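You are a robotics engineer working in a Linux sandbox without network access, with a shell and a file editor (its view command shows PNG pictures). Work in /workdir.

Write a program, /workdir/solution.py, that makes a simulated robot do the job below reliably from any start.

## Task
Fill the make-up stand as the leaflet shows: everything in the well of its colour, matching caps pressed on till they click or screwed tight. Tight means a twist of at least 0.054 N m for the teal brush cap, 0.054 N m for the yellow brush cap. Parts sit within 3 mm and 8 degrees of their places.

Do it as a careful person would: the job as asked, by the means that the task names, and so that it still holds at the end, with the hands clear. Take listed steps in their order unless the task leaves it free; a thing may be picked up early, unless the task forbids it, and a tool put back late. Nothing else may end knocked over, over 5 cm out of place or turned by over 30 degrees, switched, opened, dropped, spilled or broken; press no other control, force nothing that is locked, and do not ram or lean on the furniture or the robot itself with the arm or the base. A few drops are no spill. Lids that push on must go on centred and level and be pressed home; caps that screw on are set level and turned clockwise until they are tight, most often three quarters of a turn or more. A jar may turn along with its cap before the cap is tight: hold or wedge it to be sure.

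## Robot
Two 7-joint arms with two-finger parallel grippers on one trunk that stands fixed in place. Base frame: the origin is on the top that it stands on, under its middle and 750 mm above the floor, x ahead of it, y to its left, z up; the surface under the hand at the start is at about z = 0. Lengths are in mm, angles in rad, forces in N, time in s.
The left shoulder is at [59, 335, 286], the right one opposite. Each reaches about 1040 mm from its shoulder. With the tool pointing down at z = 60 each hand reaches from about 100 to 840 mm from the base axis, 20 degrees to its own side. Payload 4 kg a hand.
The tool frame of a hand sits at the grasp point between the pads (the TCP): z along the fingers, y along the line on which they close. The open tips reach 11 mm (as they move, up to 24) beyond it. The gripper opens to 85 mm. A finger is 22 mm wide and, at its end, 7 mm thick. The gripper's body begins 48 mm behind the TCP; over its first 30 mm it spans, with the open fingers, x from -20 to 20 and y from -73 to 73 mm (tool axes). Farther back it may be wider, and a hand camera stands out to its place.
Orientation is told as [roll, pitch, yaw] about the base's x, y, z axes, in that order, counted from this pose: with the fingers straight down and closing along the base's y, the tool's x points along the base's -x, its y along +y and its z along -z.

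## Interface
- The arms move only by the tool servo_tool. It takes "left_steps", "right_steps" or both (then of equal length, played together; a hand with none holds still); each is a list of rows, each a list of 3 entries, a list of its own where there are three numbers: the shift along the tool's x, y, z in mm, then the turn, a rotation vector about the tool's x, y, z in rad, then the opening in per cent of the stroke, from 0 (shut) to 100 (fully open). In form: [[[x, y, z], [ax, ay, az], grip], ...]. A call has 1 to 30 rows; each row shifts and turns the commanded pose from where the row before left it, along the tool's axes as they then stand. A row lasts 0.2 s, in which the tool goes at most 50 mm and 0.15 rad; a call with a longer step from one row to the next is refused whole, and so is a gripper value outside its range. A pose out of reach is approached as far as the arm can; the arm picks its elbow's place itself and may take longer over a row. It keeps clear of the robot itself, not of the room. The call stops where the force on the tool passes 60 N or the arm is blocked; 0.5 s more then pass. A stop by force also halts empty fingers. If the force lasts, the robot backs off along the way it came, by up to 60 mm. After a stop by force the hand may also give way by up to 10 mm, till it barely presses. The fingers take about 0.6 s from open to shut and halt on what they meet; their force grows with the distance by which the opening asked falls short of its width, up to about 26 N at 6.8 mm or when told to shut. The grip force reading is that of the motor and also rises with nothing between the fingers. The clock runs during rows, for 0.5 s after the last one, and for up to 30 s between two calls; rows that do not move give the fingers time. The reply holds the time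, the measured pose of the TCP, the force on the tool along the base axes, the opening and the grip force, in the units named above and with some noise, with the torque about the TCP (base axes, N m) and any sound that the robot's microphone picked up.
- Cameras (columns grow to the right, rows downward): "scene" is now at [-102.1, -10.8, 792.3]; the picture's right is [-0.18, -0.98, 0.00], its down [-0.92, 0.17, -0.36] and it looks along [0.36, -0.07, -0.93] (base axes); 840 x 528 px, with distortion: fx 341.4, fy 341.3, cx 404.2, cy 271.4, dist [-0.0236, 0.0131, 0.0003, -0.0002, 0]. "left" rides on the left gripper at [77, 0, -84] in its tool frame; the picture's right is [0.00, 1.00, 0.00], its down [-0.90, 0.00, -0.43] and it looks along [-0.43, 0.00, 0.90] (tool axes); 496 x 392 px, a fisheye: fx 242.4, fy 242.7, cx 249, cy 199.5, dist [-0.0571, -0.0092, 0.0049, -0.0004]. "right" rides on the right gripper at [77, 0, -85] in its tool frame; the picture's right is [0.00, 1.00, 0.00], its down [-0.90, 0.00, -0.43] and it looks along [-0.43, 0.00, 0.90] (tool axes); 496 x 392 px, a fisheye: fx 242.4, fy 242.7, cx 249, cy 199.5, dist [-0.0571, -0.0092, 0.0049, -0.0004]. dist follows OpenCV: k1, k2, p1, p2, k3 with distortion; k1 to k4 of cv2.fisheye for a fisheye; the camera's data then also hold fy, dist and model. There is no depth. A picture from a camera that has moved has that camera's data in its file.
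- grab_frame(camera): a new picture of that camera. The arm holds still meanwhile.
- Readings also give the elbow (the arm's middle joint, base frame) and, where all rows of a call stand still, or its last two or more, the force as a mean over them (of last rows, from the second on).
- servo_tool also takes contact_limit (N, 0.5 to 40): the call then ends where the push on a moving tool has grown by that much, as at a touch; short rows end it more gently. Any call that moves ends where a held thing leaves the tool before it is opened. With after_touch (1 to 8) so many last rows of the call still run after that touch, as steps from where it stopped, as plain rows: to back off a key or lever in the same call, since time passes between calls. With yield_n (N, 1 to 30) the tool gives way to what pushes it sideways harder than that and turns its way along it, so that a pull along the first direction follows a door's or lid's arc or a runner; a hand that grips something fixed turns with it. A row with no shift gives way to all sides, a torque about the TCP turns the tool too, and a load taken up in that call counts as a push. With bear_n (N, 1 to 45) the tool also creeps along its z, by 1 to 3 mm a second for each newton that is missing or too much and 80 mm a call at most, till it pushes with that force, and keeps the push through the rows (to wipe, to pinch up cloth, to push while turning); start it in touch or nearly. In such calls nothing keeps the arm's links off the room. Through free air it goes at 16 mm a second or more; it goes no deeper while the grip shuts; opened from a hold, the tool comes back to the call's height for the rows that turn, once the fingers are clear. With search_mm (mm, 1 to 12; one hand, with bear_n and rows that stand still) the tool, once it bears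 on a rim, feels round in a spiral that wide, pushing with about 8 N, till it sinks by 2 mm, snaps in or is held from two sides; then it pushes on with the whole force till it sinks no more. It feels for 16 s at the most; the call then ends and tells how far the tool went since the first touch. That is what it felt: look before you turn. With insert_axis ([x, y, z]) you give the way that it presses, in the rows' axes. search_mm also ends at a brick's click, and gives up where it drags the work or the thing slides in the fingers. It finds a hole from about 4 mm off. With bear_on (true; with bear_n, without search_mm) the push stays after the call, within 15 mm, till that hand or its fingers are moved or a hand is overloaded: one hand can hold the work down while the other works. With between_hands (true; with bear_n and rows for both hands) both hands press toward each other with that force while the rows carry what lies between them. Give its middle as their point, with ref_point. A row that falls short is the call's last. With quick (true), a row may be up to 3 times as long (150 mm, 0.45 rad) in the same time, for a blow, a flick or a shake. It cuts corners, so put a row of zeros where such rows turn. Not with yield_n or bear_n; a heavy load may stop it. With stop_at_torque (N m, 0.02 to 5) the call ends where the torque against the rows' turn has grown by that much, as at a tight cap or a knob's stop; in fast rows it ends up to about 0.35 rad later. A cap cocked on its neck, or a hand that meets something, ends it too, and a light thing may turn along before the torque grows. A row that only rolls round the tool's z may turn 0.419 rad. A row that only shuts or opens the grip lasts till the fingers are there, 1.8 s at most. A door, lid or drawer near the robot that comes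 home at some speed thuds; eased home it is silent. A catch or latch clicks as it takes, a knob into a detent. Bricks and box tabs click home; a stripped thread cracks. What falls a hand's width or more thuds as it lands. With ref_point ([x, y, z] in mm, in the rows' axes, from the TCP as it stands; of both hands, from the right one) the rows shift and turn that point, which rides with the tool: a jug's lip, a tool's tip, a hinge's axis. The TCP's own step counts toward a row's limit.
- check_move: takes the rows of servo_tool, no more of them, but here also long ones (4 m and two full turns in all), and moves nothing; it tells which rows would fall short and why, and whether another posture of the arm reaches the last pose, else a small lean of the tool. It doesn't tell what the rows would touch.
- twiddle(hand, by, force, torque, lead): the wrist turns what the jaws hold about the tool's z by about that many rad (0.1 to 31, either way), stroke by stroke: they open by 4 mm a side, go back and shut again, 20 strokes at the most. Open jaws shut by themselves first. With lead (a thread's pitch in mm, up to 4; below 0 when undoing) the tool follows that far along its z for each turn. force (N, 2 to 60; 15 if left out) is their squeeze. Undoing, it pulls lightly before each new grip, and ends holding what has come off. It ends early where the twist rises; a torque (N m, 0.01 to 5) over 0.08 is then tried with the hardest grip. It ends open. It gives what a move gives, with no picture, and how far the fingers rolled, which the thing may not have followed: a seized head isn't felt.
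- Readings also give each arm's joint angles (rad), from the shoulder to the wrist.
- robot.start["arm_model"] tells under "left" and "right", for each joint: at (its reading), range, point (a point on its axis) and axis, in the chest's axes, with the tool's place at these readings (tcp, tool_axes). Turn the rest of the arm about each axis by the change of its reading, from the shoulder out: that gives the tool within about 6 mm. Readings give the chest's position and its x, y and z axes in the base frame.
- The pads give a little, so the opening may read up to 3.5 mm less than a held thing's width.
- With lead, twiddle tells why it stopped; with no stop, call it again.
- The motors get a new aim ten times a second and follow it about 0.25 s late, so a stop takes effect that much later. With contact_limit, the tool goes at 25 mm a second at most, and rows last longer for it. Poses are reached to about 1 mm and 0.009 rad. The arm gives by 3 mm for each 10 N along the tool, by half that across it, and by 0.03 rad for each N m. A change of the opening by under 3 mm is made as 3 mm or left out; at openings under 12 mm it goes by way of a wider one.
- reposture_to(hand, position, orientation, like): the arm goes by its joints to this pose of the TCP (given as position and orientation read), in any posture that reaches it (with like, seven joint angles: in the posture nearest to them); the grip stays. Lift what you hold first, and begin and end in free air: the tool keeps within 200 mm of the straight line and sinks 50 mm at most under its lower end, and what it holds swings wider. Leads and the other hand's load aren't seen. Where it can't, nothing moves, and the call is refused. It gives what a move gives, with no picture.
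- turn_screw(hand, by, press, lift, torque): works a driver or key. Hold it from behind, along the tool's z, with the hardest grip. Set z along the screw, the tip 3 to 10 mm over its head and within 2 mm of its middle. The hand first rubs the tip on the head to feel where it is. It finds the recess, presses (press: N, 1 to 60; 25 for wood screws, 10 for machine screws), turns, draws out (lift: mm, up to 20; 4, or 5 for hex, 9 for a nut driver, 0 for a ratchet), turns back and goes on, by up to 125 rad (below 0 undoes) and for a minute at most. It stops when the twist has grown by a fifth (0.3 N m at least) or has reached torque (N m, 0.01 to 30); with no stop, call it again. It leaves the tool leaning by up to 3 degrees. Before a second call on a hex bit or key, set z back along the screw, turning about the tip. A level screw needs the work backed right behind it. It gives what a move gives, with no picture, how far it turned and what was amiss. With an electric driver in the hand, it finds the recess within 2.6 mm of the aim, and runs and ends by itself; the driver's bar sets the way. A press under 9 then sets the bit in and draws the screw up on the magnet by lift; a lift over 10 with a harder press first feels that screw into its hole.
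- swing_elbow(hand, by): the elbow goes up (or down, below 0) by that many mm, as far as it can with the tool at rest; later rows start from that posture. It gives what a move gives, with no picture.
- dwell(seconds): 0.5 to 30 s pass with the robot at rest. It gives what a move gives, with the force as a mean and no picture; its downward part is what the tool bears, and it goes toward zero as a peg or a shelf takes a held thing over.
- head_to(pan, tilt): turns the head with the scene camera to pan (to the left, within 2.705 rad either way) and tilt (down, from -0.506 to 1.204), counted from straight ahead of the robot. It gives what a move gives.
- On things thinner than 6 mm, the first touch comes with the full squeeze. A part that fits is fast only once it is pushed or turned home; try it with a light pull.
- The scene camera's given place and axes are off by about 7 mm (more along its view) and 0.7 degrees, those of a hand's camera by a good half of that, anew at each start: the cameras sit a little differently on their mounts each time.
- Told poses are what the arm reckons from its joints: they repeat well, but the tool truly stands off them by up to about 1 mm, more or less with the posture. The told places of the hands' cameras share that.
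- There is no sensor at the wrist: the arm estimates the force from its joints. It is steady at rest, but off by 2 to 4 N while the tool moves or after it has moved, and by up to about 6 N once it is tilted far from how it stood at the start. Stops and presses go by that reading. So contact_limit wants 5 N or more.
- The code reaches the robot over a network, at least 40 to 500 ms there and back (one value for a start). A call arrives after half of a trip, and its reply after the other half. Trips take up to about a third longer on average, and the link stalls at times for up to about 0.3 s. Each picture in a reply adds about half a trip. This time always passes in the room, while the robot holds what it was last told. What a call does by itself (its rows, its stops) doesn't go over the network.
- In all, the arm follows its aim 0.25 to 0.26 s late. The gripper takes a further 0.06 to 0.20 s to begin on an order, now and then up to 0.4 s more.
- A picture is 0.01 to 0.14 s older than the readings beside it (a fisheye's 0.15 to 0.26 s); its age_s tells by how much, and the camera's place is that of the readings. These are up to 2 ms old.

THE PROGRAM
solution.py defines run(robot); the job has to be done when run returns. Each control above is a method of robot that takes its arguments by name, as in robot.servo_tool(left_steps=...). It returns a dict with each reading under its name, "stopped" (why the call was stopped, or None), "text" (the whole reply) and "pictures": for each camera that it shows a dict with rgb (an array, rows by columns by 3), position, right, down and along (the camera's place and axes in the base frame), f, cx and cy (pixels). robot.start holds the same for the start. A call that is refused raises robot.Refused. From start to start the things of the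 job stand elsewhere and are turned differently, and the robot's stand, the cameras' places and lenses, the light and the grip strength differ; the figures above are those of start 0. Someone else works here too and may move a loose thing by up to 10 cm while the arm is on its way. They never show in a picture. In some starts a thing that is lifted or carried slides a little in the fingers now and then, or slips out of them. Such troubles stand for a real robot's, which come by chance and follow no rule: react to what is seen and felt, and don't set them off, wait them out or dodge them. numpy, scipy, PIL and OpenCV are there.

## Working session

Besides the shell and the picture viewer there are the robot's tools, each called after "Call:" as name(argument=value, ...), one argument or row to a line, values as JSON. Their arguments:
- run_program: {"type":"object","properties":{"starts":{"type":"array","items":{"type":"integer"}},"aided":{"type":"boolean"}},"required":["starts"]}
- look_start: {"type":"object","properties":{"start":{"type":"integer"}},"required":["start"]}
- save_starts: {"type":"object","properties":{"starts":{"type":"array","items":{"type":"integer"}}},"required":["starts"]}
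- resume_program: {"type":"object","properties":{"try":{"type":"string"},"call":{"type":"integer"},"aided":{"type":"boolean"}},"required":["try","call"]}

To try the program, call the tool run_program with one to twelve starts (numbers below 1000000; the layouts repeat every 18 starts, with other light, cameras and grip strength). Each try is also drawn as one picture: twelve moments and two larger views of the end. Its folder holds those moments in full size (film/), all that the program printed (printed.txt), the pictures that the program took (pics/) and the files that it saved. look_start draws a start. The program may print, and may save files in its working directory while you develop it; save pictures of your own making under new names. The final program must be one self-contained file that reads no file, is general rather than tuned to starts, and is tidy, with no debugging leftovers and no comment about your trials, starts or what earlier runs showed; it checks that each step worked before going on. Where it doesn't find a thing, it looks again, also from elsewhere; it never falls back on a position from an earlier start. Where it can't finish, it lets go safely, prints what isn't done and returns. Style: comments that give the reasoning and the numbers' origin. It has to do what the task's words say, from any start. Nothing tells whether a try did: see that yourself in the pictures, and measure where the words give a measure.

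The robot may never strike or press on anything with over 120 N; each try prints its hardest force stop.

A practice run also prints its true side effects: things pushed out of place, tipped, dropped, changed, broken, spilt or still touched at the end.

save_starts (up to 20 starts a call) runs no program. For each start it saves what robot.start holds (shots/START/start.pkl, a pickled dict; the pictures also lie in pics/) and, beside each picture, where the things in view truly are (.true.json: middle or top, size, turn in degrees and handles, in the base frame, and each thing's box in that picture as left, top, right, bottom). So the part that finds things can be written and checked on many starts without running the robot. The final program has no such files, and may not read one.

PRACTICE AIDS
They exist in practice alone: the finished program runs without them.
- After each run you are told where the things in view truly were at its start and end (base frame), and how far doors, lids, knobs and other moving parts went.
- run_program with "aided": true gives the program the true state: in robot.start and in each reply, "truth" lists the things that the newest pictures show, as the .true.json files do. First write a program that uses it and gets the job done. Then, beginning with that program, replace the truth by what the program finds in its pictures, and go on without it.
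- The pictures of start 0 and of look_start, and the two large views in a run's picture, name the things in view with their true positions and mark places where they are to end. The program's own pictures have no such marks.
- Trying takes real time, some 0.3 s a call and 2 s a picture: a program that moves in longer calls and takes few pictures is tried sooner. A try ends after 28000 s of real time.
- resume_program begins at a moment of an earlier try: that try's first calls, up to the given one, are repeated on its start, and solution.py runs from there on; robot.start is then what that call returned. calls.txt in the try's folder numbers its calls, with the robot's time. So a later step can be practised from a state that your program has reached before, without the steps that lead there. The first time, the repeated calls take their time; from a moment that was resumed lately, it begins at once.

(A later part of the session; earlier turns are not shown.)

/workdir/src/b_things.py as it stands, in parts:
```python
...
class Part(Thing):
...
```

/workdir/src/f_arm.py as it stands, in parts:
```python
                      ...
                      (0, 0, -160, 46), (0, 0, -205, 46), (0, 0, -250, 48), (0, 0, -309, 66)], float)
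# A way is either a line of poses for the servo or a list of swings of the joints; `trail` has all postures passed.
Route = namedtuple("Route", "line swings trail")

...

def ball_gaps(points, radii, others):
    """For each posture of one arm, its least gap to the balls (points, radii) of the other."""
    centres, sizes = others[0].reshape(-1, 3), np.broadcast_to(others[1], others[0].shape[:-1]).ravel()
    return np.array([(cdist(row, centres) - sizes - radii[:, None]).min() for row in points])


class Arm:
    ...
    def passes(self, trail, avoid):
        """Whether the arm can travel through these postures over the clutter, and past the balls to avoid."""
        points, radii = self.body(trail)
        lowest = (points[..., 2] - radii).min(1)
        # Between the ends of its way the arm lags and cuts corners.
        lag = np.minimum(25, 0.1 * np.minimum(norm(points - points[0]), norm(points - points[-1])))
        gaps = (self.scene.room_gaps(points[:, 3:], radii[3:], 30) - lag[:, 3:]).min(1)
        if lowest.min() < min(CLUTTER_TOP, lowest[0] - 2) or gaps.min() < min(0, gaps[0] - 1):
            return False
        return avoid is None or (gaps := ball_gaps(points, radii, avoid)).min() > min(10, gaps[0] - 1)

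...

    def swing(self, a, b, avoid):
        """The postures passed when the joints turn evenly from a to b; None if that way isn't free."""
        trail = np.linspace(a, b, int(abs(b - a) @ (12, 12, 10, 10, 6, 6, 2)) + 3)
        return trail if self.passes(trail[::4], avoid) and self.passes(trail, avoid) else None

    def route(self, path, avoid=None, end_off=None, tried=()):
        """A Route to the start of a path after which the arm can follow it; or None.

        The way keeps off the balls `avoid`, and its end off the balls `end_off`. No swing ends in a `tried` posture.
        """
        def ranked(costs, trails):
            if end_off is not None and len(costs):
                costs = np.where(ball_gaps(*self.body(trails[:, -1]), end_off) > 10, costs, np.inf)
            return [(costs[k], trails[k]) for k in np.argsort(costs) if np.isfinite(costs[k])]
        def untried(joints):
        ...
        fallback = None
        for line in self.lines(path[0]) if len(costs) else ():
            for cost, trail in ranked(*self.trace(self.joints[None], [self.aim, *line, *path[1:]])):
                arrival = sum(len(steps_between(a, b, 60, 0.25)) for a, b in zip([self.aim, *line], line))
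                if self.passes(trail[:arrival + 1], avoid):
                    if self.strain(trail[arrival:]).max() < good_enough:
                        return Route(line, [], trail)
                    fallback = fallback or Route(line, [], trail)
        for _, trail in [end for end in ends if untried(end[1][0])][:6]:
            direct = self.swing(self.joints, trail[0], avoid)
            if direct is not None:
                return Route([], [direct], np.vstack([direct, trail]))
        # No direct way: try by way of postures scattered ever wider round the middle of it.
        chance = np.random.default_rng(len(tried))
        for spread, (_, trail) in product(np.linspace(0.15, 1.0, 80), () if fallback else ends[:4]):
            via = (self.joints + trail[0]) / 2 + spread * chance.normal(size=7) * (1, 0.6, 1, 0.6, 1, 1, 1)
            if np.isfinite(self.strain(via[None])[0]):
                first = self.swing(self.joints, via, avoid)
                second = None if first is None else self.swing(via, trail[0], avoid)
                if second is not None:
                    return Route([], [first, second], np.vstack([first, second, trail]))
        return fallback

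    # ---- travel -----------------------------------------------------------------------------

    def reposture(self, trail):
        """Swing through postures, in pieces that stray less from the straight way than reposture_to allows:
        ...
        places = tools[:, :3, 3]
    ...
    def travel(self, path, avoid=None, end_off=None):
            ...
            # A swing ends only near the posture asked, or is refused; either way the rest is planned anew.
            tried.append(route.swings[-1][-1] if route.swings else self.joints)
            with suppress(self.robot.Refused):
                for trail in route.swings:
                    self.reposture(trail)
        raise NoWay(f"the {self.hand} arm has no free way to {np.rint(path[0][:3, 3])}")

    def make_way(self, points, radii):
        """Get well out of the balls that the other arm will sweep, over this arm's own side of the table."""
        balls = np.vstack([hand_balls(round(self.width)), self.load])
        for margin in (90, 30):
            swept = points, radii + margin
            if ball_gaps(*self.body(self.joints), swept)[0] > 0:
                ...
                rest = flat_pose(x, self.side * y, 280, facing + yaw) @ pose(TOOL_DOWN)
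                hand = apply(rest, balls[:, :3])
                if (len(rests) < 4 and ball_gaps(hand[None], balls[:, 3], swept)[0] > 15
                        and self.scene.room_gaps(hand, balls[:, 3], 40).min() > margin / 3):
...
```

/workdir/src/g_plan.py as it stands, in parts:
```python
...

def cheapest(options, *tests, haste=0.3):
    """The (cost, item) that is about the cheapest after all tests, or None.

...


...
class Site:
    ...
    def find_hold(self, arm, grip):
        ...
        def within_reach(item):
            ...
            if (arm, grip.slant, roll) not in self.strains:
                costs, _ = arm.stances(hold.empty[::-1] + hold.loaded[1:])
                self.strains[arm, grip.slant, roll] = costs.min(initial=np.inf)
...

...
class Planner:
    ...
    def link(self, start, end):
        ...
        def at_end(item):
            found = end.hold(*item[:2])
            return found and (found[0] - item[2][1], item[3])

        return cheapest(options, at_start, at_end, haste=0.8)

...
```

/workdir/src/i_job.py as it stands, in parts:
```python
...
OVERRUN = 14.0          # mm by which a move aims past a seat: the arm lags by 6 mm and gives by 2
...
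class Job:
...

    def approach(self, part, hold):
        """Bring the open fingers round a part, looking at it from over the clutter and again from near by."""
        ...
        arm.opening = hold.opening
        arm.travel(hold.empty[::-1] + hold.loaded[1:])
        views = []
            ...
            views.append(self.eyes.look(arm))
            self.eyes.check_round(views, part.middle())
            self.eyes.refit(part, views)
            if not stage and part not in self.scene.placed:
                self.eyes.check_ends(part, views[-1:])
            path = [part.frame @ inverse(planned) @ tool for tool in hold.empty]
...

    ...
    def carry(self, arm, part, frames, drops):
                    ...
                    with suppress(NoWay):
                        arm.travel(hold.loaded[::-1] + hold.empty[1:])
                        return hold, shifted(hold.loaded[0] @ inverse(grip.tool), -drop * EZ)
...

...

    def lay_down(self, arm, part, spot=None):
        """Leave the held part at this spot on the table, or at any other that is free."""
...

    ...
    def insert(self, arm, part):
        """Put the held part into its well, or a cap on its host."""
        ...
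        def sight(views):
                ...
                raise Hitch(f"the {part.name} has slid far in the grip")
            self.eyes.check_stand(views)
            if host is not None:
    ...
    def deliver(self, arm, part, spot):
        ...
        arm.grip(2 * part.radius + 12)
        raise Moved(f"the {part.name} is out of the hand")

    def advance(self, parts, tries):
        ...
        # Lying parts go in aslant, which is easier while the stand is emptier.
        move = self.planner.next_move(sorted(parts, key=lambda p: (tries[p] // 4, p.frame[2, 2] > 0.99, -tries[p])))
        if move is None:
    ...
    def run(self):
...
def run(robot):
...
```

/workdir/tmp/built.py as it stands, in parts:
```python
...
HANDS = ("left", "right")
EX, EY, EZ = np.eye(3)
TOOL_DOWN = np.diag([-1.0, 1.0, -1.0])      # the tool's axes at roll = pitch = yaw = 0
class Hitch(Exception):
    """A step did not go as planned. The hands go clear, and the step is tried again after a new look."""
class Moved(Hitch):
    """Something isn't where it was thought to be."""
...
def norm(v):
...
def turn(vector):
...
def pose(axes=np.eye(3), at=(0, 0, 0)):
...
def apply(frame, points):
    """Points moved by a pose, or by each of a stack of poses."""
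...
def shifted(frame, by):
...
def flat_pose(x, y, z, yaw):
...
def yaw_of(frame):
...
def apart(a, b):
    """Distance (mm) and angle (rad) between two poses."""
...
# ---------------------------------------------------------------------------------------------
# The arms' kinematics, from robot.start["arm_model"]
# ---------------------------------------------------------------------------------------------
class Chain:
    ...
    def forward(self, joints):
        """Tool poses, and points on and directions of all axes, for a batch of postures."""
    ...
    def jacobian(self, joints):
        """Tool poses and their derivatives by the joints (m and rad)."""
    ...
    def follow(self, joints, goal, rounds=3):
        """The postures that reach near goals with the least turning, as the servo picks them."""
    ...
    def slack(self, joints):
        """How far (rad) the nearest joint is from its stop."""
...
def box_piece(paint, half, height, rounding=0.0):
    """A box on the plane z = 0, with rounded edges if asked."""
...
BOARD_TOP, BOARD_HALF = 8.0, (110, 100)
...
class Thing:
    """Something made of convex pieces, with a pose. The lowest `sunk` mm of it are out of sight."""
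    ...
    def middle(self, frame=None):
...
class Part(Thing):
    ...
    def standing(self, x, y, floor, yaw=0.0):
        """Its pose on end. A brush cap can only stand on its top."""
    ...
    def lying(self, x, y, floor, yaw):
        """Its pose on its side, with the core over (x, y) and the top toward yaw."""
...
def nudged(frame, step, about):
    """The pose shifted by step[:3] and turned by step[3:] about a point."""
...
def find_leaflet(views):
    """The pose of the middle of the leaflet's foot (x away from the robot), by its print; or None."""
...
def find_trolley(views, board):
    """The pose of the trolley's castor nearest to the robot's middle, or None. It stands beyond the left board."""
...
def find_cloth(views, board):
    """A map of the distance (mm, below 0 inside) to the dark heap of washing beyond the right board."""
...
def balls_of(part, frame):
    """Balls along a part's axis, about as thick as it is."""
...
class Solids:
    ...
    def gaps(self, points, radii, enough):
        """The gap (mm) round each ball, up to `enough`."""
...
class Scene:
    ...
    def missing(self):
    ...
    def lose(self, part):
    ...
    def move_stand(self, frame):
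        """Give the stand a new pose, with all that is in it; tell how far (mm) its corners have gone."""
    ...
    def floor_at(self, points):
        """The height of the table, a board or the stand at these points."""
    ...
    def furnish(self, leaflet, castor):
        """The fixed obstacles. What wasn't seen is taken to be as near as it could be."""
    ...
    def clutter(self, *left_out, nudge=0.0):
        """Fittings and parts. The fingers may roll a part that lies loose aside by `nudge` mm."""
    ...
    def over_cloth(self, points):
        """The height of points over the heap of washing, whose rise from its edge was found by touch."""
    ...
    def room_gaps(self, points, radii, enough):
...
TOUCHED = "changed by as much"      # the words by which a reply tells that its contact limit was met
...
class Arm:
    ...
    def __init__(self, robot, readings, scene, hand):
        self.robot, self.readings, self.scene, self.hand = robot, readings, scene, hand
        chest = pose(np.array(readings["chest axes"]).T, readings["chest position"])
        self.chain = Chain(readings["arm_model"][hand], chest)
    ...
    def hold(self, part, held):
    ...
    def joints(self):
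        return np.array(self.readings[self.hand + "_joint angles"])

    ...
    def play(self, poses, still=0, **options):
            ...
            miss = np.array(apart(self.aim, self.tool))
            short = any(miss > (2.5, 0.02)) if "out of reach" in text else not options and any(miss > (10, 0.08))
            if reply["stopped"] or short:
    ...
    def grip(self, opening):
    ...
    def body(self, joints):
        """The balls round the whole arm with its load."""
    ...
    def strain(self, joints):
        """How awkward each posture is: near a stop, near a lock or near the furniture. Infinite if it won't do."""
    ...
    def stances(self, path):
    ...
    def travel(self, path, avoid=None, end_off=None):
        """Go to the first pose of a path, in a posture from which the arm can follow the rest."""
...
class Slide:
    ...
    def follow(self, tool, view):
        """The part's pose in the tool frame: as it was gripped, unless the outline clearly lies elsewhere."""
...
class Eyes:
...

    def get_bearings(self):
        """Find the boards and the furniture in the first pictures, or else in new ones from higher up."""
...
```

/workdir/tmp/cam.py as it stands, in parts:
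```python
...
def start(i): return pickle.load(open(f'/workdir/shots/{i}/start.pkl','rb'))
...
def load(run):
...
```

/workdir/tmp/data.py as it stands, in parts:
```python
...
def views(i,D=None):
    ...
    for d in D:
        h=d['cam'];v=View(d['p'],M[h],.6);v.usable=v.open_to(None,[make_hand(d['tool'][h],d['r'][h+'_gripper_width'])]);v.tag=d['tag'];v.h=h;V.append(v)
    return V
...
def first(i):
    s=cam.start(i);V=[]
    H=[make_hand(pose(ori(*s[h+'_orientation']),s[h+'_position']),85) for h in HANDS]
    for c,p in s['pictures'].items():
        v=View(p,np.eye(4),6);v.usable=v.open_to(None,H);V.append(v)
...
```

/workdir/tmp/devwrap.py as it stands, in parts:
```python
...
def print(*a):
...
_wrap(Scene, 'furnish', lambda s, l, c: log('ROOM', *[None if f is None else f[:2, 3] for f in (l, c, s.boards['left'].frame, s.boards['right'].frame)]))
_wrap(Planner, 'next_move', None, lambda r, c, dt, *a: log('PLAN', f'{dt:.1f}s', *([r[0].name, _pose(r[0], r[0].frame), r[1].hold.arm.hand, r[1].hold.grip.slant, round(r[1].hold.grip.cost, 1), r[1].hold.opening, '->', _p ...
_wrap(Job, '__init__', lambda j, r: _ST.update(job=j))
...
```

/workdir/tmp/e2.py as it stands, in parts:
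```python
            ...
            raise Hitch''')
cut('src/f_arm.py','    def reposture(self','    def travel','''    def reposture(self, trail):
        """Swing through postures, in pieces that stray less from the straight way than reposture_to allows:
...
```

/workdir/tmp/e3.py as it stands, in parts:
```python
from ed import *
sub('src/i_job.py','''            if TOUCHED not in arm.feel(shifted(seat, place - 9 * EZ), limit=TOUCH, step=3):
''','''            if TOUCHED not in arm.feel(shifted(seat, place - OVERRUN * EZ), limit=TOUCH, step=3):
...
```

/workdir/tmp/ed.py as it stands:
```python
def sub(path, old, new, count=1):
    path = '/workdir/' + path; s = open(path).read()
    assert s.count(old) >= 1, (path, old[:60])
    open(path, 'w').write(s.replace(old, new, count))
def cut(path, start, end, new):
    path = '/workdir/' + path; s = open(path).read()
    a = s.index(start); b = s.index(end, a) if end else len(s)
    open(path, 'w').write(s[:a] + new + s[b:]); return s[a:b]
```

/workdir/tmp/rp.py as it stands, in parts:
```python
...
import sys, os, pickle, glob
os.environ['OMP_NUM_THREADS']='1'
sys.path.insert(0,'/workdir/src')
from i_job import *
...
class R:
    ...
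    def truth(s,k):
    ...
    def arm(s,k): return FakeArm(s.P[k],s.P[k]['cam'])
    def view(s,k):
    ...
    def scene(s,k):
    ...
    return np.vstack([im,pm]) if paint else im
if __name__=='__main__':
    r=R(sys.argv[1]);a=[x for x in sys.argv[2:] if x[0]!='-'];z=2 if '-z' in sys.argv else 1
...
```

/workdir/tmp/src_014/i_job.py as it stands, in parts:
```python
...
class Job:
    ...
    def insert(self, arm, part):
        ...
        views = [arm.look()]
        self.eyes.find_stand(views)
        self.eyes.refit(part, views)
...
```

```bash
cd /workdir/tmp && cat > w7.py <<'EOF'
from data import first
from rp import *
for i,n in ((9,'020_start9'),(10,'014_start10')):
    r=R(n);k0=next(k for k,e in enumerate(r.P) if all(f is not None for f,_ in e['parts'].values()));sc=r.scene(k0)
    T=r.truth(k0-1);print([p.name for p in sc.parts if norm(p.middle()-T[p.name]['centre'])>5])
    pickle.dump(dict(parts={p.name:p.frame for p in sc.parts},stand=sc.stand.frame,boards={h:b.frame for h,b in sc.boards.items()}),open(f'found{i}.pkl','wb'))
    B=[r.view(k) for k in range(14) if r.P[k]['cam']=='right' and 'calibrate' not in r.P[k]['who']];V=first(i)
    pickle.dump((find_leaflet(V),find_trolley(V,sc.boards['left']),find_cloth(B,sc.boards['right'])),open(f'room{i}.pkl','wb'))
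for i in range(18): print(i,len(pickle.load(open(f'found{i}.pkl','rb'))['parts']),os.path.exists(f'room{i}.pkl'),end='; ')
EOF
python3 w7.py
cat > ksim.py <<'EOF'
"""kinematic stand-in: ksim.py [-v] [drop=0.1] [seed=1] [jit=1] layouts"""
import os,sys,time,pickle,builtins,traceback
os.environ['OMP_NUM_THREADS']='1';sys.path.insert(0,'/workdir/src')
import i_job,h_look,g_plan,f_arm,cam
from i_job import *
import multiprocessing as mp
cv2.setNumThreads(1);np.set_printoptions(precision=1,suppress=True,linewidth=200)
OPT=dict(drop=0,seed=0,jit=0,move=0,miss=1,cpu=400);OPT.update({k:float(v) for k,v in (a.split('=') for a in sys.argv[1:] if '=' in a)})
VERB='-v' in sys.argv
class Cap(Exception): pass
class Fake:
    class Refused(Exception): pass
    def __init__(s,i):
        s.start={k:v for k,v in cam.start(i).items() if k!='pictures'};s.t=0;s.n=Counter();s.rng=np.random.default_rng(int(i+100*OPT['seed']));s.out=[];s.i=i
        chest=pose(np.array(s.start["chest axes"]).T,s.start["chest position"]);s.c0=time.process_time()
        s.chain={h:Chain(s.start['arm_model'][h],chest) for h in HANDS};s.q={h:np.array(s.start[h+'_joint angles']) for h in HANDS}
        s.w={h:85. for h in HANDS};s.holding=None;s.touch=None;s.target=None
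        s.F=pickle.load(open(f'/workdir/tmp/found{i}.pkl','rb'));s.R=pickle.load(open(f'/workdir/tmp/room{i}.pkl','rb'))
        s.true={n:nudged(f,OPT['jit']*s.rng.normal(size=6)*(1,1,0,0,0,.02),f[:3,3]) for n,f in s.F['parts'].items()}
    def log(s,*a): s.out.append(f'{s.t:6.0f} '+' '.join(map(str,a)));VERB and builtins.print(s.out[-1],flush=True)
    def tool(s,h): return s.chain[h].forward(s.q[h])[0][0]
    def reply(s,text='',stopped=None):
        if time.process_time()-s.c0>OPT['cpu']: raise Cap()
        r=dict(text=text,stopped=stopped)
        for h in HANDS:
            T=s.tool(h);r.update({h+'_position':T[:3,3],h+'_orientation':Rotation.from_matrix(T[:3,:3]@TOOL_DOWN).as_euler('xyz'),h+'_joint angles':s.q[h].copy(),h+'_gripper_width':s.w[h]})
        return r
    def servo_tool(s,left_steps=None,right_steps=None,contact_limit=None):
        h='left' if left_steps else 'right';T=s.tool(h);c=s.chain[h];s.t+=.8;s.n['calls']+=1
        for d,a,g in left_steps or right_steps:
            T=T@pose(turn(a),d);s.t+=max(.2,norm(d)/25 if contact_limit else 0)
            if contact_limit and s.touch is not None and T[2,3]<s.touch:
                T[2,3]=s.touch;s.q[h]=c.follow(s.q[h],T)[0];return s.reply(TOUCHED+' snap','touch')
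            q=c.follow(s.q[h],T)[0]
            if c.slack(q)<0 or apart(c.forward(q)[0][0],T)[0]>3: s.log('LIMIT',h,q);return s.reply('out of reach')
            s.q[h]=q
        s.w[h]=max(g*.85,2*s.target[1].radius if s.target and s.target[0]==h else 0)
        return s.reply()
    def reposture_to(s,hand,position,orientation,like):
        c=s.chain[hand];T=pose(Rotation.from_euler('xyz',orientation).as_matrix()@TOOL_DOWN,position)
        null=np.linalg.svd(c.jacobian(like)[1][0])[2][-1];q=c.follow(like+null/abs(null).max()*np.clip(s.rng.laplace(0,.06),-.19,.19)*OPT['miss'],T)[0]
        if c.slack(q)<.05: q=np.array(like)
        s.t+=2.4+abs(q-s.q[hand]).max()/.4;s.q[hand]=q;s.n['swings']+=1;VERB and s.log('   swing',hand,T[:3,3],q)
        return s.reply()
    def twiddle(s,hand,by,**k):
        s.n['tw']+=1;s.t+=55 if s.n['tw']%2 else 5
        return s.reply(f"fingers rolled: {13 if s.n['tw']%2 else .1} rose to the torque")
W=None
def wrap(cls,name):
    f=getattr(cls,name)
    def deco(g): setattr(cls,name,lambda *a,**k:g(f,*a,**k))
    return deco
def hitch(*a):
    W.log('PRINT',*a);W.n['hitch']+=1
    if W.n['hitch']>30: raise Cap()
i_job.print=hitch
@wrap(Eyes,'get_bearings')
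def _(f,e):
    e.scene.boards={h:Thing(h,[box_piece('wood',BOARD_HALF,BOARD_TOP)],flat_pose(*b[:2,3],0,yaw_of(b))) for h,b in W.F['boards'].items()}
    e.leaflet,e.castor=W.R[:2];e.scene.furnish(*W.R[:2])
h_look.solve_mount=lambda v,s:(np.eye(4),0);h_look.find_board=lambda v,h:None;h_look.find_trolley=lambda v,b:None;h_look.find_cloth=lambda v,b:W.R[2]
@wrap(Eyes,'look')
def _(f,e,arm):
    W.n['pics']+=1
    if arm.held is not None and arm.width<3: raise Hitch('slipped')
@wrap(Eyes,'find_stand')
def _(f,e,v): e.scene.move_stand(W.F['stand']);return True
@wrap(Eyes,'search')
def _(f,e,looks):
    for p in e.scene.missing():
        if any(norm((W.true[p.name][:3,3]-c)[:2])<270 for _,c in looks): p.frame=W.true[p.name];p.pointing=1.
for n in ('check_round','check_stand','refit','check_ends'): setattr(Eyes,n,lambda *a:None)
Eyes.gone=lambda *a:set()
@wrap(Arm,'feel')
def _(f,a,*goals,**k):
    who=[fr.name for fr in traceback.extract_stack()][-3]
    W.touch={'insert':goals[-1][2,3]+OVERRUN,'lay_down':goals[-1][2,3]+10}.get(who)
    if who in('insert','lay_down') and who=='lay_down': W.true[a.scene.carried.name]=shifted(goals[-1],10*EZ)@a.held
    try: return f(a,*goals,**k)
    finally: W.touch=None
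def scatter(sc,p,c,spread,upright=False):
    while True:
        x,y=c[:2]+W.rng.normal(size=2)*spread;fl=sc.floor_at(np.array([x,y,0.]));yaw=W.rng.uniform(0,6.28)
        fr=p.standing(x,y,fl,yaw) if upright else p.lying(x,y,fl,yaw);b=balls_of(p,fr)
        if fl<20 and (sc.floor_at(b[:,:3]+[[[14,14,0]],[[-14,-14,0]],[[14,-14,0]],[[-14,14,0]]])==fl).all() and sc.clutter(p).gaps(b[:,:3],b[:,3],9).min()>0 and sc.room.gaps(b[:,:3],b[:,3],9).min()>-5 and sc.over_cloth(np.array([x,y,0.]))>-1: return fr
@wrap(Job,'approach')
def _(f,j,p,hold):
    if p not in j.scene.placed and W.rng.random()<OPT['move']:
        hold.arm.travel(hold.empty[::-1]+hold.loaded[1:])
        W.true[p.name]=scatter(j.scene,p,p.middle(),45,p.frame[2,2]>.9);W.log('MOVED',p.name,p.middle(W.true[p.name]),W.true[p.name][:3,2]);j.scene.lose(p);raise Moved('moved')
    f(j,p,hold);W.target=(hold.arm.hand,p)
@wrap(Arm,'grip')
def _(f,a,o):
    if o>0: W.target=None
    f(a,o)
@wrap(Job,'carry')
def _(f,j,arm,p,*a):
    if W.rng.random()<OPT['drop']:
        W.true[p.name]=scatter(j.scene,p,arm.tool[:3,3],60);W.target=None;W.w[arm.hand]=0;W.log('DROP',p.name,p.middle(W.true[p.name]),W.true[p.name][:3,2]);raise Hitch('left the tool')
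    return f(j,arm,p,*a)
def ab(p): return p.colour[:2]+'-'+''.join(w[0] for w in p.kind.split())
@wrap(Planner,'next_move')
def _(f,pl,parts):
    t0=time.process_time();r=f(pl,parts);dt=time.process_time()-t0;W.n['plan']+=dt;W.n['moves']+=1
    if r and VERB: W.log('PLAN',f'{dt:.1f}s',r[0].name,r[0].middle(),r[0].frame[:3,2],r[1].hold.arm.hand,r[1].hold.grip.slant,round(r[1].hold.grip.cost,1),*(() if r[1].spot is None else ('->',r[1].spot[:3,3],r[1].spot[:3,2])))
    return r
@wrap(Arm,'route')
def _(f,a,path,*x,**k):
    t0=time.process_time();r=f(a,path,*x,**k);dt=time.process_time()-t0;W.n['route']+=dt
    if VERB and (dt>1.5 or not r): W.log('   route',a.hand,f'{dt:.1f}s',path[0][:3,3],r and (len(r.line),len(r.swings)),'from',a.joints)
    return r
def one(i):
    global W
    W=Fake(i);j=Job(W);W.job=j
    try: j.run()
    except Hitch as h: W.log('STOPPED',h)
    except Cap: W.log('CAPPED')
    except Exception: W.log(traceback.format_exc())
    left=[ab(p) for p in j.scene.parts if p not in j.scene.done];seen=set()
    lines=[l[:150] if 'Traceback' not in l else l for l in W.out if not any(x in l for x in ('left the tool','out of the hand',': moved')) and (left or 'PRINT' in l or 'LIMIT' in l) and not (l[7:] in seen or seen.add(l[7:]))]
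    return '\n'.join([f"== {i} {'FAIL '+str(left) if left else 'ok'} t={W.t:.0f} cpu={time.process_time()-W.c0:.0f} "+' '.join(f'{k}={v:.0f}' for k,v in W.n.items() if k!='tw')]+([] if VERB else lines[:10]))
if __name__=='__main__':
    L=[int(a) for a in sys.argv[1:] if a.isdigit()] or range(18)
    if len(L)==1: builtins.print(one(L[0]))
    else:
        with mp.Pool(2) as P:
            for r in P.imap(one,L): builtins.print(r,flush=True)
EOF
time timeout 550 python3 ksim.py cpu=120 8 1 10 6 7 9
```

```text
[]
[]
0 13 True; 1 13 True; 2 13 True; 3 13 True; 4 13 True; 5 13 True; 6 13 True; 7 13 True; 8 13 True; 9 13 True; 10 13 True; 11 12 True; 12 13 True; 13 13 True; 14 13 True; 15 13 True; 16 13 True; 17 13 True; == 8 ok t=773 cpu=36 route=4 calls=187 pics=93 swings=12 plan=22 moves=15
== 1 ok t=801 cpu=44 route=5 calls=198 pics=96 plan=28 moves=16 swings=10
== 10 ok t=882 cpu=57 route=6 calls=213 pics=99 swings=16 plan=37 moves=18 hitch=1
   435 PRINT lipstick: the left arm has no free way to [184. 243. 174.]
== 6 ok t=936 cpu=75 route=13 calls=231 pics=105 swings=14 plan=46 moves=19
== 7 FAIL ['pi-lc', 're-lc', 'pu-lc', 'or-lc', 'bl-bb'] t=767 cpu=120 route=8 swings=14 calls=161 pics=69 plan=103 moves=15 hitch=3
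   436 PRINT lipstick: the right arm has no free way to [138.  85. 169.]
   436 PRINT lipstick: the right arm has no free way to [143.  82. 171.]
   767 CAPPED
== 9 ok t=837 cpu=41 route=4 calls=194 pics=93 swings=15 plan=29 moves=17 hitch=2
   150 PRINT brush cap: the right arm has no free way to [ 172. -257.  173.]
real	3m57.997s
user	6m10.059s
sys	0m3.620s
```

```bash
cd /workdir/tmp && python3 - <<'EOF'
import pickle,sys
sys.path.insert(0,'../src')
from b_things import *
F=pickle.load(open('found11.pkl','rb'));F['parts']['orange lipstick']=Part('orange','lipstick').lying(455.5,321,0,0.0);pickle.dump(F,open('found11.pkl','wb'))
EOF
cat > w8.py <<'EOF'
from ksim import *
import ksim
@wrap(Arm,'route')
def _(f,a,path,avoid=None,*x,**k):
    r=f(a,path,avoid,*x,**k)
    if not r:
        c,t=a.stances(path);print('NOROUTE',a.hand,path[0][:3,3],'z',path[0][:3,2],'w',a.width,a.opening,'stances',len(c),'start strain',a.strain(a.joints[None]),'tried',len(x[1]))
        for q in [a.joints]+[t[k,0] for k in np.argsort(c)[:3]]:
            P,R=a.body(q);g=a.scene.room_gaps(P[:,3:],R[3:],30)[0];print('   ',q,'gap',g.min().round(1),'ball',g.argmin()+3,'low',(P[...,2]-R).min().round())
        ksim.W.n['nr']+=1
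        if ksim.W.n['nr']>=2: raise Cap()
    return r
for i in sys.argv[1:]:
    if i.isdigit(): print(one(int(i)))
EOF
python3 w8.py 9 10 & python3 w8.py 7 > o7.txt; wait; cat o7.txt
```

```text
NOROUTE right [ 171.6 -256.9  173. ] z [-0.  -0.6 -0.8] w 0.0 32.0 stances 0 start strain [0.4] tried 0
    [-0.7 -0.4 -0.1  2.2 -0.   1.3 -1.7] gap 30.0 ball 3 low 250.0
NOROUTE right [ 171.6 -256.9  173. ] z [-0.  -0.6 -0.8] w 0.0 32.0 stances 0 start strain [0.4] tried 0
    [-0.7 -0.4 -0.1  2.2 -0.   1.3 -1.7] gap 30.0 ball 3 low 250.0
== 9 FAIL ['te-bc', 'ye-bc', 'pi-l', 're-l', 'pu-l', 'or-l', 'pi-lc', 're-lc', 'pu-lc', 'or-lc', 'bl-bb'] t=150 cpu=10 route=1 calls=40 pics=24 swings=2 plan=8 moves=4 nr=2 hitch=1
   150 PRINT brush cap: the right arm has no free way to [ 172. -257.  173.]
   150 CAPPED
NOROUTE left [184.5 242.7 174.4] z [-0.4  0.  -0.9] w 40.0 31.0 stances 0 start strain [0.1] tried 0
    [ 0.9 -0.2  0.5  2.1  0.1  1.2 -2.2] gap 30.0 ball 3 low 250.0
== 10 ok t=882 cpu=29 route=3 calls=213 pics=99 swings=16 plan=19 moves=18 nr=1 hitch=1
   435 PRINT lipstick: the left arm has no free way to [184. 243. 174.]
NOROUTE right [137.5  84.5 169.4] z [ 0.7 -0.4 -0.6] w 32.0 31.0 stances 5 start strain [0.3] tried 0
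    [-0.9 -0.2 -0.7  2.1 -0.2  1.2  2.7] gap 30.0 ball 3 low 250.0
    [-0.8 -1.2 -2.   1.4 -0.1  1.4 -1.8] gap 24.1 ball 16 low 146.0
    [-0.9 -1.1 -2.2  1.4  0.1  1.4 -2. ] gap 24.1 ball 16 low 146.0
    [ 2.4  1.2  1.2  1.4 -0.1  1.4 -1.8] gap 24.1 ball 16 low 146.0
NOROUTE right [142.5  81.6 171.4] z [ 0.6 -0.4 -0.7] w 32.0 31.0 stances 8 start strain [0.3] tried 0
    [-0.9 -0.2 -0.7  2.1 -0.2  1.2  2.7] gap 30.0 ball 3 low 250.0
    [-0.8 -1.1 -1.9  1.5 -0.3  1.4  1.4] gap 27.6 ball 20 low 146.0
    [ 2.4  1.2  1.5  1.5 -0.4  1.4  1.6] gap 27.6 ball 20 low 146.0
    [ 2.4  1.1  1.3  1.5 -0.3  1.4  1.4] gap 27.6 ball 20 low 146.0
== 7 FAIL ['pi-l', 're-l', 'pu-l', 'or-l', 'pi-lc', 're-lc', 'pu-lc', 'or-lc', 'bl-bb'] t=436 cpu=15 route=2 swings=8 calls=82 pics=41 plan=10 moves=7 nr=2 hitch=1
   436 PRINT lipstick: the right arm has no free way to [138.  85. 169.]
   436 CAPPED
```

```bash
cd /workdir/tmp && cat > e4.py <<'EOF'
from ed import *
cut('src/f_arm.py','        for _, trail in [end for end in ends if untried','    # ---- travel','''        trails = [trail for _, trail in ends if untried(trail[0])][:6]
        for trail in trails:
            if self.passes(swing(self.joints, trail[0]), avoid):
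                return Route([], [self.joints, trail[0]], np.vstack([swing(self.joints, trail[0]), trail]))
        return fallback or trails and self.roundabout(trails[:4], avoid, len(tried)) or None

    def roundabout(self, trails, avoid, seed):
        """A Route of several swings to the start of one of these trails: they branch out from both ends till they meet."""
        chance, trees = np.random.default_rng(seed), ([[self.joints]], [[trail[0]] for trail in trails])
        for side in np.arange(500) % 2:
            branch, other = (trees[k][chance.integers(len(trees[k]))] for k in (side, 1 - side))
            vias = (branch[-1] + chance.uniform(0, 0.6) * (other[-1] - branch[-1])
                    + chance.uniform(0.1, 0.6) * chance.normal(size=(4, 7)) * (1, 0.6, 1, 0.6, 1, 1, 1))
            costs = self.strain(vias)
            via = vias[np.argmin(costs)]
            if costs.min() == np.inf or not self.passes(swing(branch[-1], via), avoid):
                continue
            trees[side].append(branch + [via])
            for other in sorted(trees[1 - side], key=lambda other: norm(other[-1] - via))[:3]:
                if self.passes(swing(other[-1], via), avoid):
                    ahead, stops = (branch + [via] + other[::-1])[::1 - 2 * side], [self.joints]
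                    while len(ahead) > 1:       # leave out the stops that aren't needed
                        ahead = next(ahead[k:] for k in range(len(ahead) - 1, 0, -1)
                                     if k == 1 or self.passes(swing(ahead[0], ahead[k]), avoid))
                        stops.append(ahead[0])
                    trail = min(trails, key=lambda trail: norm(trail[0] - stops[-1]))
                    return Route([], stops, np.vstack([*map(swing, stops, stops[1:]), trail]))
        return None

''')
cut('src/f_arm.py','    def swing(self, a, b, avoid):','    def route(','')
sub('src/f_arm.py','def ball_gaps(','''def swing(a, b):
    """The postures passed when the joints turn evenly from a to b."""
    return np.linspace(a, b, int(abs(b - a) @ (12, 12, 10, 10, 6, 6, 2)) + 3)


def ball_gaps(''')
sub('src/f_arm.py','''# A way is either a line of poses for the servo or a list of swings of the joints; `trail` has all postures passed.
Route = namedtuple("Route", "line swings trail")''','''# A way is either a line of poses for the servo or the postures between swings; `trail` has all postures passed.
Route = namedtuple("Route", "line stops trail")''')
sub('src/f_arm.py','''        points, radii = self.body(trail)
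        lowest''','''        if len(trail) > 24 and not self.passes(np.vstack([trail[:-1:5], trail[-1]]), avoid):
            return False
        points, radii = self.body(trail)
        lowest''')
sub('src/f_arm.py','''            tried.append(route.swings[-1][-1] if route.swings else self.joints)
            with suppress(self.robot.Refused):
                for trail in route.swings:
                    self.reposture(trail)''','''            tried.append(route.stops[-1] if route.stops else self.joints)
            with suppress(self.robot.Refused):
                for stop in route.stops[1:]:
                    self.reposture(swing(self.joints, stop))''')
sub('src/f_arm.py','''"""Get well out of the balls that the other arm will sweep, over this arm's own side of the table."""''','''"""Get well out of the balls that the other arm will sweep: to this arm's own side, rearing up if need be."""''')
sub('src/f_arm.py','''        for margin in (90, 30):
''','''        for rear, margin in ((0, 90), (0, 30), (0.5, 30), (1.0, 30)):
''')
sub('src/f_arm.py','''                hand = apply(rest, balls[:, :3])
''','''                rest = nudged(rest, np.append(0 * EY, -rear * EY), self.chain.shoulder)
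                hand = apply(rest, balls[:, :3])
''')
sub('src/g_plan.py','''            return found and (found[0] - item[2][1], item[3])

        return cheapest(options, at_start, at_end, haste=0.8)''','''            return found and (found[0] - item[2][1], (item[3], found[1]))

        def confirmed(holds):       # their reach may so far have been judged by a like grip
            return all(len(hold.arm.stances(way_of(hold))[0]) for hold in holds) and (0.0, holds[0])

        return cheapest(options, at_start, at_end, confirmed, haste=0.8)''')
sub('src/g_plan.py','arm.stances(hold.empty[::-1] + hold.loaded[1:])','arm.stances(way_of(hold))')
sub('src/g_plan.py','def cheapest(','''def way_of(hold):
    """The poses through which a hand goes to take a part."""
    return hold.empty[::-1] + hold.loaded[1:]


def cheapest(''')
sub('src/i_job.py','arm.travel(hold.empty[::-1] + hold.loaded[1:])','arm.travel(way_of(hold))')
sub('src/i_job.py','arm.travel(hold.loaded[::-1] + hold.empty[1:])','arm.travel(way_of(hold)[::-1])')
sub('tmp/ksim.py','len(r.swings)','len(r.stops)')
EOF
python3 e4.py; (timeout 560 python3 ksim.py -v cpu=150 5 > o5.txt &  timeout 560 python3 ksim.py -v cpu=150 15 > o15.txt; wait); cut -c1-170 o5.txt | head -50; cut -c1-170 o15.txt | head -30; tail -1 o5.txt; tail -1 o15.txt
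```

```text
    15    swing left [380. 330. 280.] [ 1.3  0.4  1.7  1.9 -0.4  1.3 -2.6]
    20    swing right [260.4  39.1 180. ] [ 0.7  0.5 -0.5  1.8  0.3  1.   1.8]
    57    swing left [235.  63. 180.] [ 1.   0.2  0.   2.1 -0.   0.8  1.7]
    74    swing left [260.8 289.7 220. ] [ 0.1 -0.1 -0.1  2.3 -0.   1.  -2. ]
    86 PLAN 5.5s yellow nail polish [301.  429.6  13.9] [0.3 1.  0. ] right (114, 1) 0.4 -> [ 345. -259.   22.] [0. 1. 0.]
    94    swing right [ 393.  -200.   395.4] [ 1.3 -0.1  0.8  1.7  0.2  1.3  2. ]
   101    swing right [288.8 389.5 173.5] [ 0.9  1.1 -0.9  0.9  0.9  1.   2.7]
   139 PLAN 0.3s yellow nail polish [ 345. -234.   22.] [0. 1. 0.] right (45, 1) 0.4
   166    swing right [267.5  18.1 193.9] [ 1.   0.9 -0.5  1.1  0.5  1.9  0.1]
   180 PLAN 0.3s teal nail polish [303.9 315.9  32.5] [-0. -0.  1.] left (0, 1) 0.3
   189    swing left [369.3 223.5 592.4] [ 0.2 -0.5 -0.3  1.7  0.3  1.1  1.4]
   195    swing left [511.9 375.2 374.8] [-1.3 -0.4 -1.1  2.3  1.9 -0.1  1.9]
   200    swing left [303.9 315.9 174.7] [-1.9 -0.7 -1.3  2.3  2.4 -1.2  2.4]
   219    swing left [270.9 117.8 193.1] [-1.7 -0.2 -2.3  2.1  2.9 -0.9  1.1]
   233 PLAN 0.2s teal brush cap [  76.8 -204.1   10. ] [ 1.  -0.1 -0. ] right (45, 1) 0.2
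   257    swing left [280. 330. 280.] [-0.9 -0.2 -0.7  2.1  3.  -1.2  0.4]
   285    swing left [401.3  14.  560.2] [-0.1 -0.3 -0.3  2.   1.7 -0.7  0.8]
   290    swing left [381.5  38.4 769.1] [ 0.7 -0.4  0.   1.9  0.6 -0.2  1.2]
   294    swing left [508.9  38.2 652.2] [ 1.1 -0.2  0.4  1.8 -0.   0.   1.4]
   299    swing left [ 424.6 -166.6  525.1] [ 1.9  0.2  1.3  1.7 -1.1  0.6  1.6]
   305    swing left [480. 330. 280.] [ 2.6 -0.4  2.4  1.6  0.2  1.3  1.6]
   314    swing left [480. 330. 280.] [-0.   0.3  0.   1.6 -0.   1.3  1.8]
   389 PLAN 1.8s yellow brush cap [ 247.  -290.8   18. ] [-0.9 -0.5 -0. ] right (114, 1) 0.0 -> [ 345.  -273.    18.5] [ 0.  1. -0.]
   422 PLAN 0.3s yellow brush cap [ 345.  -266.    18.3] [ 0.  1. -0.] right (55, 0) 0.2
   530 PLAN 1.2s pink lipstick [152.9 209.1  43.4] [-0. -0.  1.] left (24, 1) 0.2
   563 PLAN 0.9s red lipstick [223.5 320.4  43.6] [ 0. -0.  1.] left (24, 0) 0.2
   574    swing left [246.2 323.4 174.4] [-2.4 -0.4 -2.1  2.1 -0.3  1.2 -2.7]
   595    swing left [260.9 254.6 261.5] [-1.3 -0.  -1.5  2.  -0.   1.3 -0.8]
   603    swing left [259.7 165.1 256.3] [-0.2  0.3 -1.   1.9  0.1  1.3  1.3]
   609    swing left [216.6  82.9 194.4] [ 0.7  0.5 -0.4  1.8  0.2  1.3  3. ]
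   613    swing left [216.6  82.9 194.4] [ 0.4  0.6 -0.9  1.8  0.3  1.4  2.8]
   627 PLAN 7.2s purple lipstick [211.3 439.4   8.8] [-0.1  1.  -0. ] right (114, 1) 2.3 -> [ 345.  -284.    17.5] [0. 1. 0.]
   677 PLAN 0.4s purple lipstick [ 345.  -248.    17.5] [0. 1. 0.] right (55, 0) 0.8
   683    swing right [ 345.  -219.1  173. ] [ 0.2  0.6 -0.8  1.9  0.7  1.5  0.2]
   697    route right 1.1s [194.2  44.2 190.7] None from [ 0.2  0.6 -0.8  2.   0.7  1.4  0.2]
   697    route right 1.2s [194.2  44.2 190.7] None from [ 0.2  0.6 -0.8  2.   0.7  1.4  0.2]
   697    route right 1.2s [194.2  44.2 190.7] None from [ 0.2  0.6 -0.8  2.   0.7  1.4  0.2]
   697    route right 1.2s [194.2  44.2 190.7] None from [ 0.2  0.6 -0.8  2.   0.7  1.4  0.2]
   697    route right 1.2s [194.2  44.2 190.7] None from [ 0.2  0.6 -0.8  2.   0.7  1.4  0.2]
   697    route right 1.3s [194.2  44.2 190.7] None from [ 0.2  0.6 -0.8  2.   0.7  1.4  0.2]
   702    swing left [200. 330. 280.] [ 0.4 -0.4  0.2  2.2  0.1  1.3 -2.1]
   708    swing right [ 270.7 -131.2  210.2] [ 0.3  0.2 -0.7  2.   0.3  1.1 -0.7]
   713    swing right [208.1  24.6 339. ] [ 0.4 -0.3 -0.6  2.1 -0.3  0.7 -2. ]
   718    swing right [159.2  88.6 871.1] [ 0.5 -0.5 -0.5  1.5 -0.6  0.4 -1.3]
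   721    swing right [ 154.8   17.9 1066.6] [ 0.4 -0.4 -0.5  1.3 -0.  -0.2 -1.1]
   726    swing right [-331.9 -295.3 1058.2] [ 0.6 -0.7 -0.8  1.4 -0.2 -1.1 -0.9]
   731    swing right [-307.5  148.1  835.7] [ 0.2 -0.8 -1.2  1.4 -0.2 -0.2 -1.1]
   736    swing right [-67.9 234.  443.9] [-0.1 -0.8 -1.7  1.5  0.1  0.8 -1.4]
   739    swing right [194.2  44.2 190.7] [-0.7 -1.  -2.   1.8  0.1  1.  -1.8]
   753 PLAN 0.5s orange lipstick [173.4 384.5  43.3] [-0. -0.  1.] left (35, 0) 0.2
    34    swing left [218. -77. 180.] [ 1.   0.5 -0.3  1.7  0.2  1.   2.4]
    50    swing left [259.2 189.7 220. ] [ 0.6 -0.   0.   2.2  0.   1.  -2.3]
    62 PLAN 5.4s teal nail polish [232.7 337.   12.4] [0.1 1.  0.2] right (102, 1) 1.4 -> [241.5  35.5  14. ] [-0.9  0.5  0. ]
    72    swing left [252.3 192.9 402.5] [ 0.4 -0.5 -0.3  1.9  0.1  1.3 -0.8]
    77    swing left [-40.3 178.7 277. ] [ 1.5 -0.4 -0.8  2.2  0.1  1.2 -1.4]
    82    swing left [-17.5 466.1 244.1] [ 2.2  0.3 -1.8  2.2  0.   1.3 -2.2]
    87    swing left [185.6 400.  347.8] [ 2.7  0.8 -2.7  2.2 -0.1  1.3 -2.6]
    93    swing right [415.  -50.9 244.3] [ 0.6  0.4 -0.4  1.7  0.6  1.1  1.6]
    98    swing right [230.4 302.3 173.7] [ 0.7  0.9 -1.1  1.4  1.   0.9  2.7]
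   136 PLAN 0.3s teal nail polish [219.8  48.   14. ] [-0.9  0.5  0. ] right (35, 1) 0.4
   136    route right 1.1s [174.2  74.3 168.9] None from [ 0.9  0.4 -0.1  1.8 -0.2  0.9 -1.4]
   136 PRINT nail polish: the right arm has no free way to [174.  74. 169.]
   136 PLAN 0.3s teal nail polish [219.8  48.   14. ] [-0.9  0.5  0. ] right (55, 0) 0.3
   136 PRINT nail polish: the left arm can't make way
   136 PLAN 0.4s teal nail polish [219.8  48.   14. ] [-0.9  0.5  0. ] right (35, 1) 0.4
   136    route right 1.1s [174.2  74.3 168.9] None from [ 0.9  0.4 -0.1  1.8 -0.2  0.9 -1.4]
   136 PRINT nail polish: the right arm has no free way to [174.  74. 169.]
   136 PLAN 4.6s yellow nail polish [413.3 212.6  13.9] [1.  0.1 0. ] left (90, 0) 0.4 -> [ 305.5 -133.5   14. ] [ 0.5 -0.9  0. ]
   136    route left 1.0s [393.5 210.  174.7] None from [ 2.7  0.8 -2.7  2.2 -0.1  1.3 -2.6]
   136 PRINT nail polish: the left arm has no free way to [393. 210. 175.]
   136 PLAN 3.4s yellow nail polish [413.3 212.6  13.9] [1.  0.1 0. ] left (102, 1) 1.5 -> [ 305.5 -133.5   14. ] [ 0.5 -0.9  0. ]
   136    route left 1.1s [385.  209.  174.4] None from [ 2.7  0.8 -2.7  2.2 -0.1  1.3 -2.6]
   136 PRINT nail polish: the left arm has no free way to [385. 209. 174.]
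   136 PLAN 5.8s yellow nail polish [413.3 212.6  13.9] [1.  0.1 0. ] left (90, 0) 0.4 -> [ 305.5 -133.5   14. ] [ 0.5 -0.9  0. ]
   136    route left 1.0s [393.5 210.  174.7] None from [ 2.7  0.8 -2.7  2.2 -0.1  1.3 -2.6]
   136 PRINT nail polish: the left arm has no free way to [393. 210. 175.]
   136 PLAN 4.9s yellow nail polish [413.3 212.6  13.9] [1.  0.1 0. ] left (102, 0) 2.7 -> [ 305.5 -133.5   14. ] [ 0.5 -0.9  0. ]
   136    route left 1.0s [409.8 212.1 174.4] None from [ 2.7  0.8 -2.7  2.2 -0.1  1.3 -2.6]
   136 PRINT nail polish: the left arm has no free way to [410. 212. 174.]
   136 PLAN 0.4s teal nail polish [219.8  48.   14. ] [-0.9  0.5  0. ] right (55, 0) 0.3
== 5 ok t=1047 cpu=42 route=14 swings=49 calls=202 pics=96 plan=20 moves=16
== 15 ok t=1152 cpu=63 route=12 calls=232 pics=102 swings=46 plan=42 moves=26 hitch=8
```

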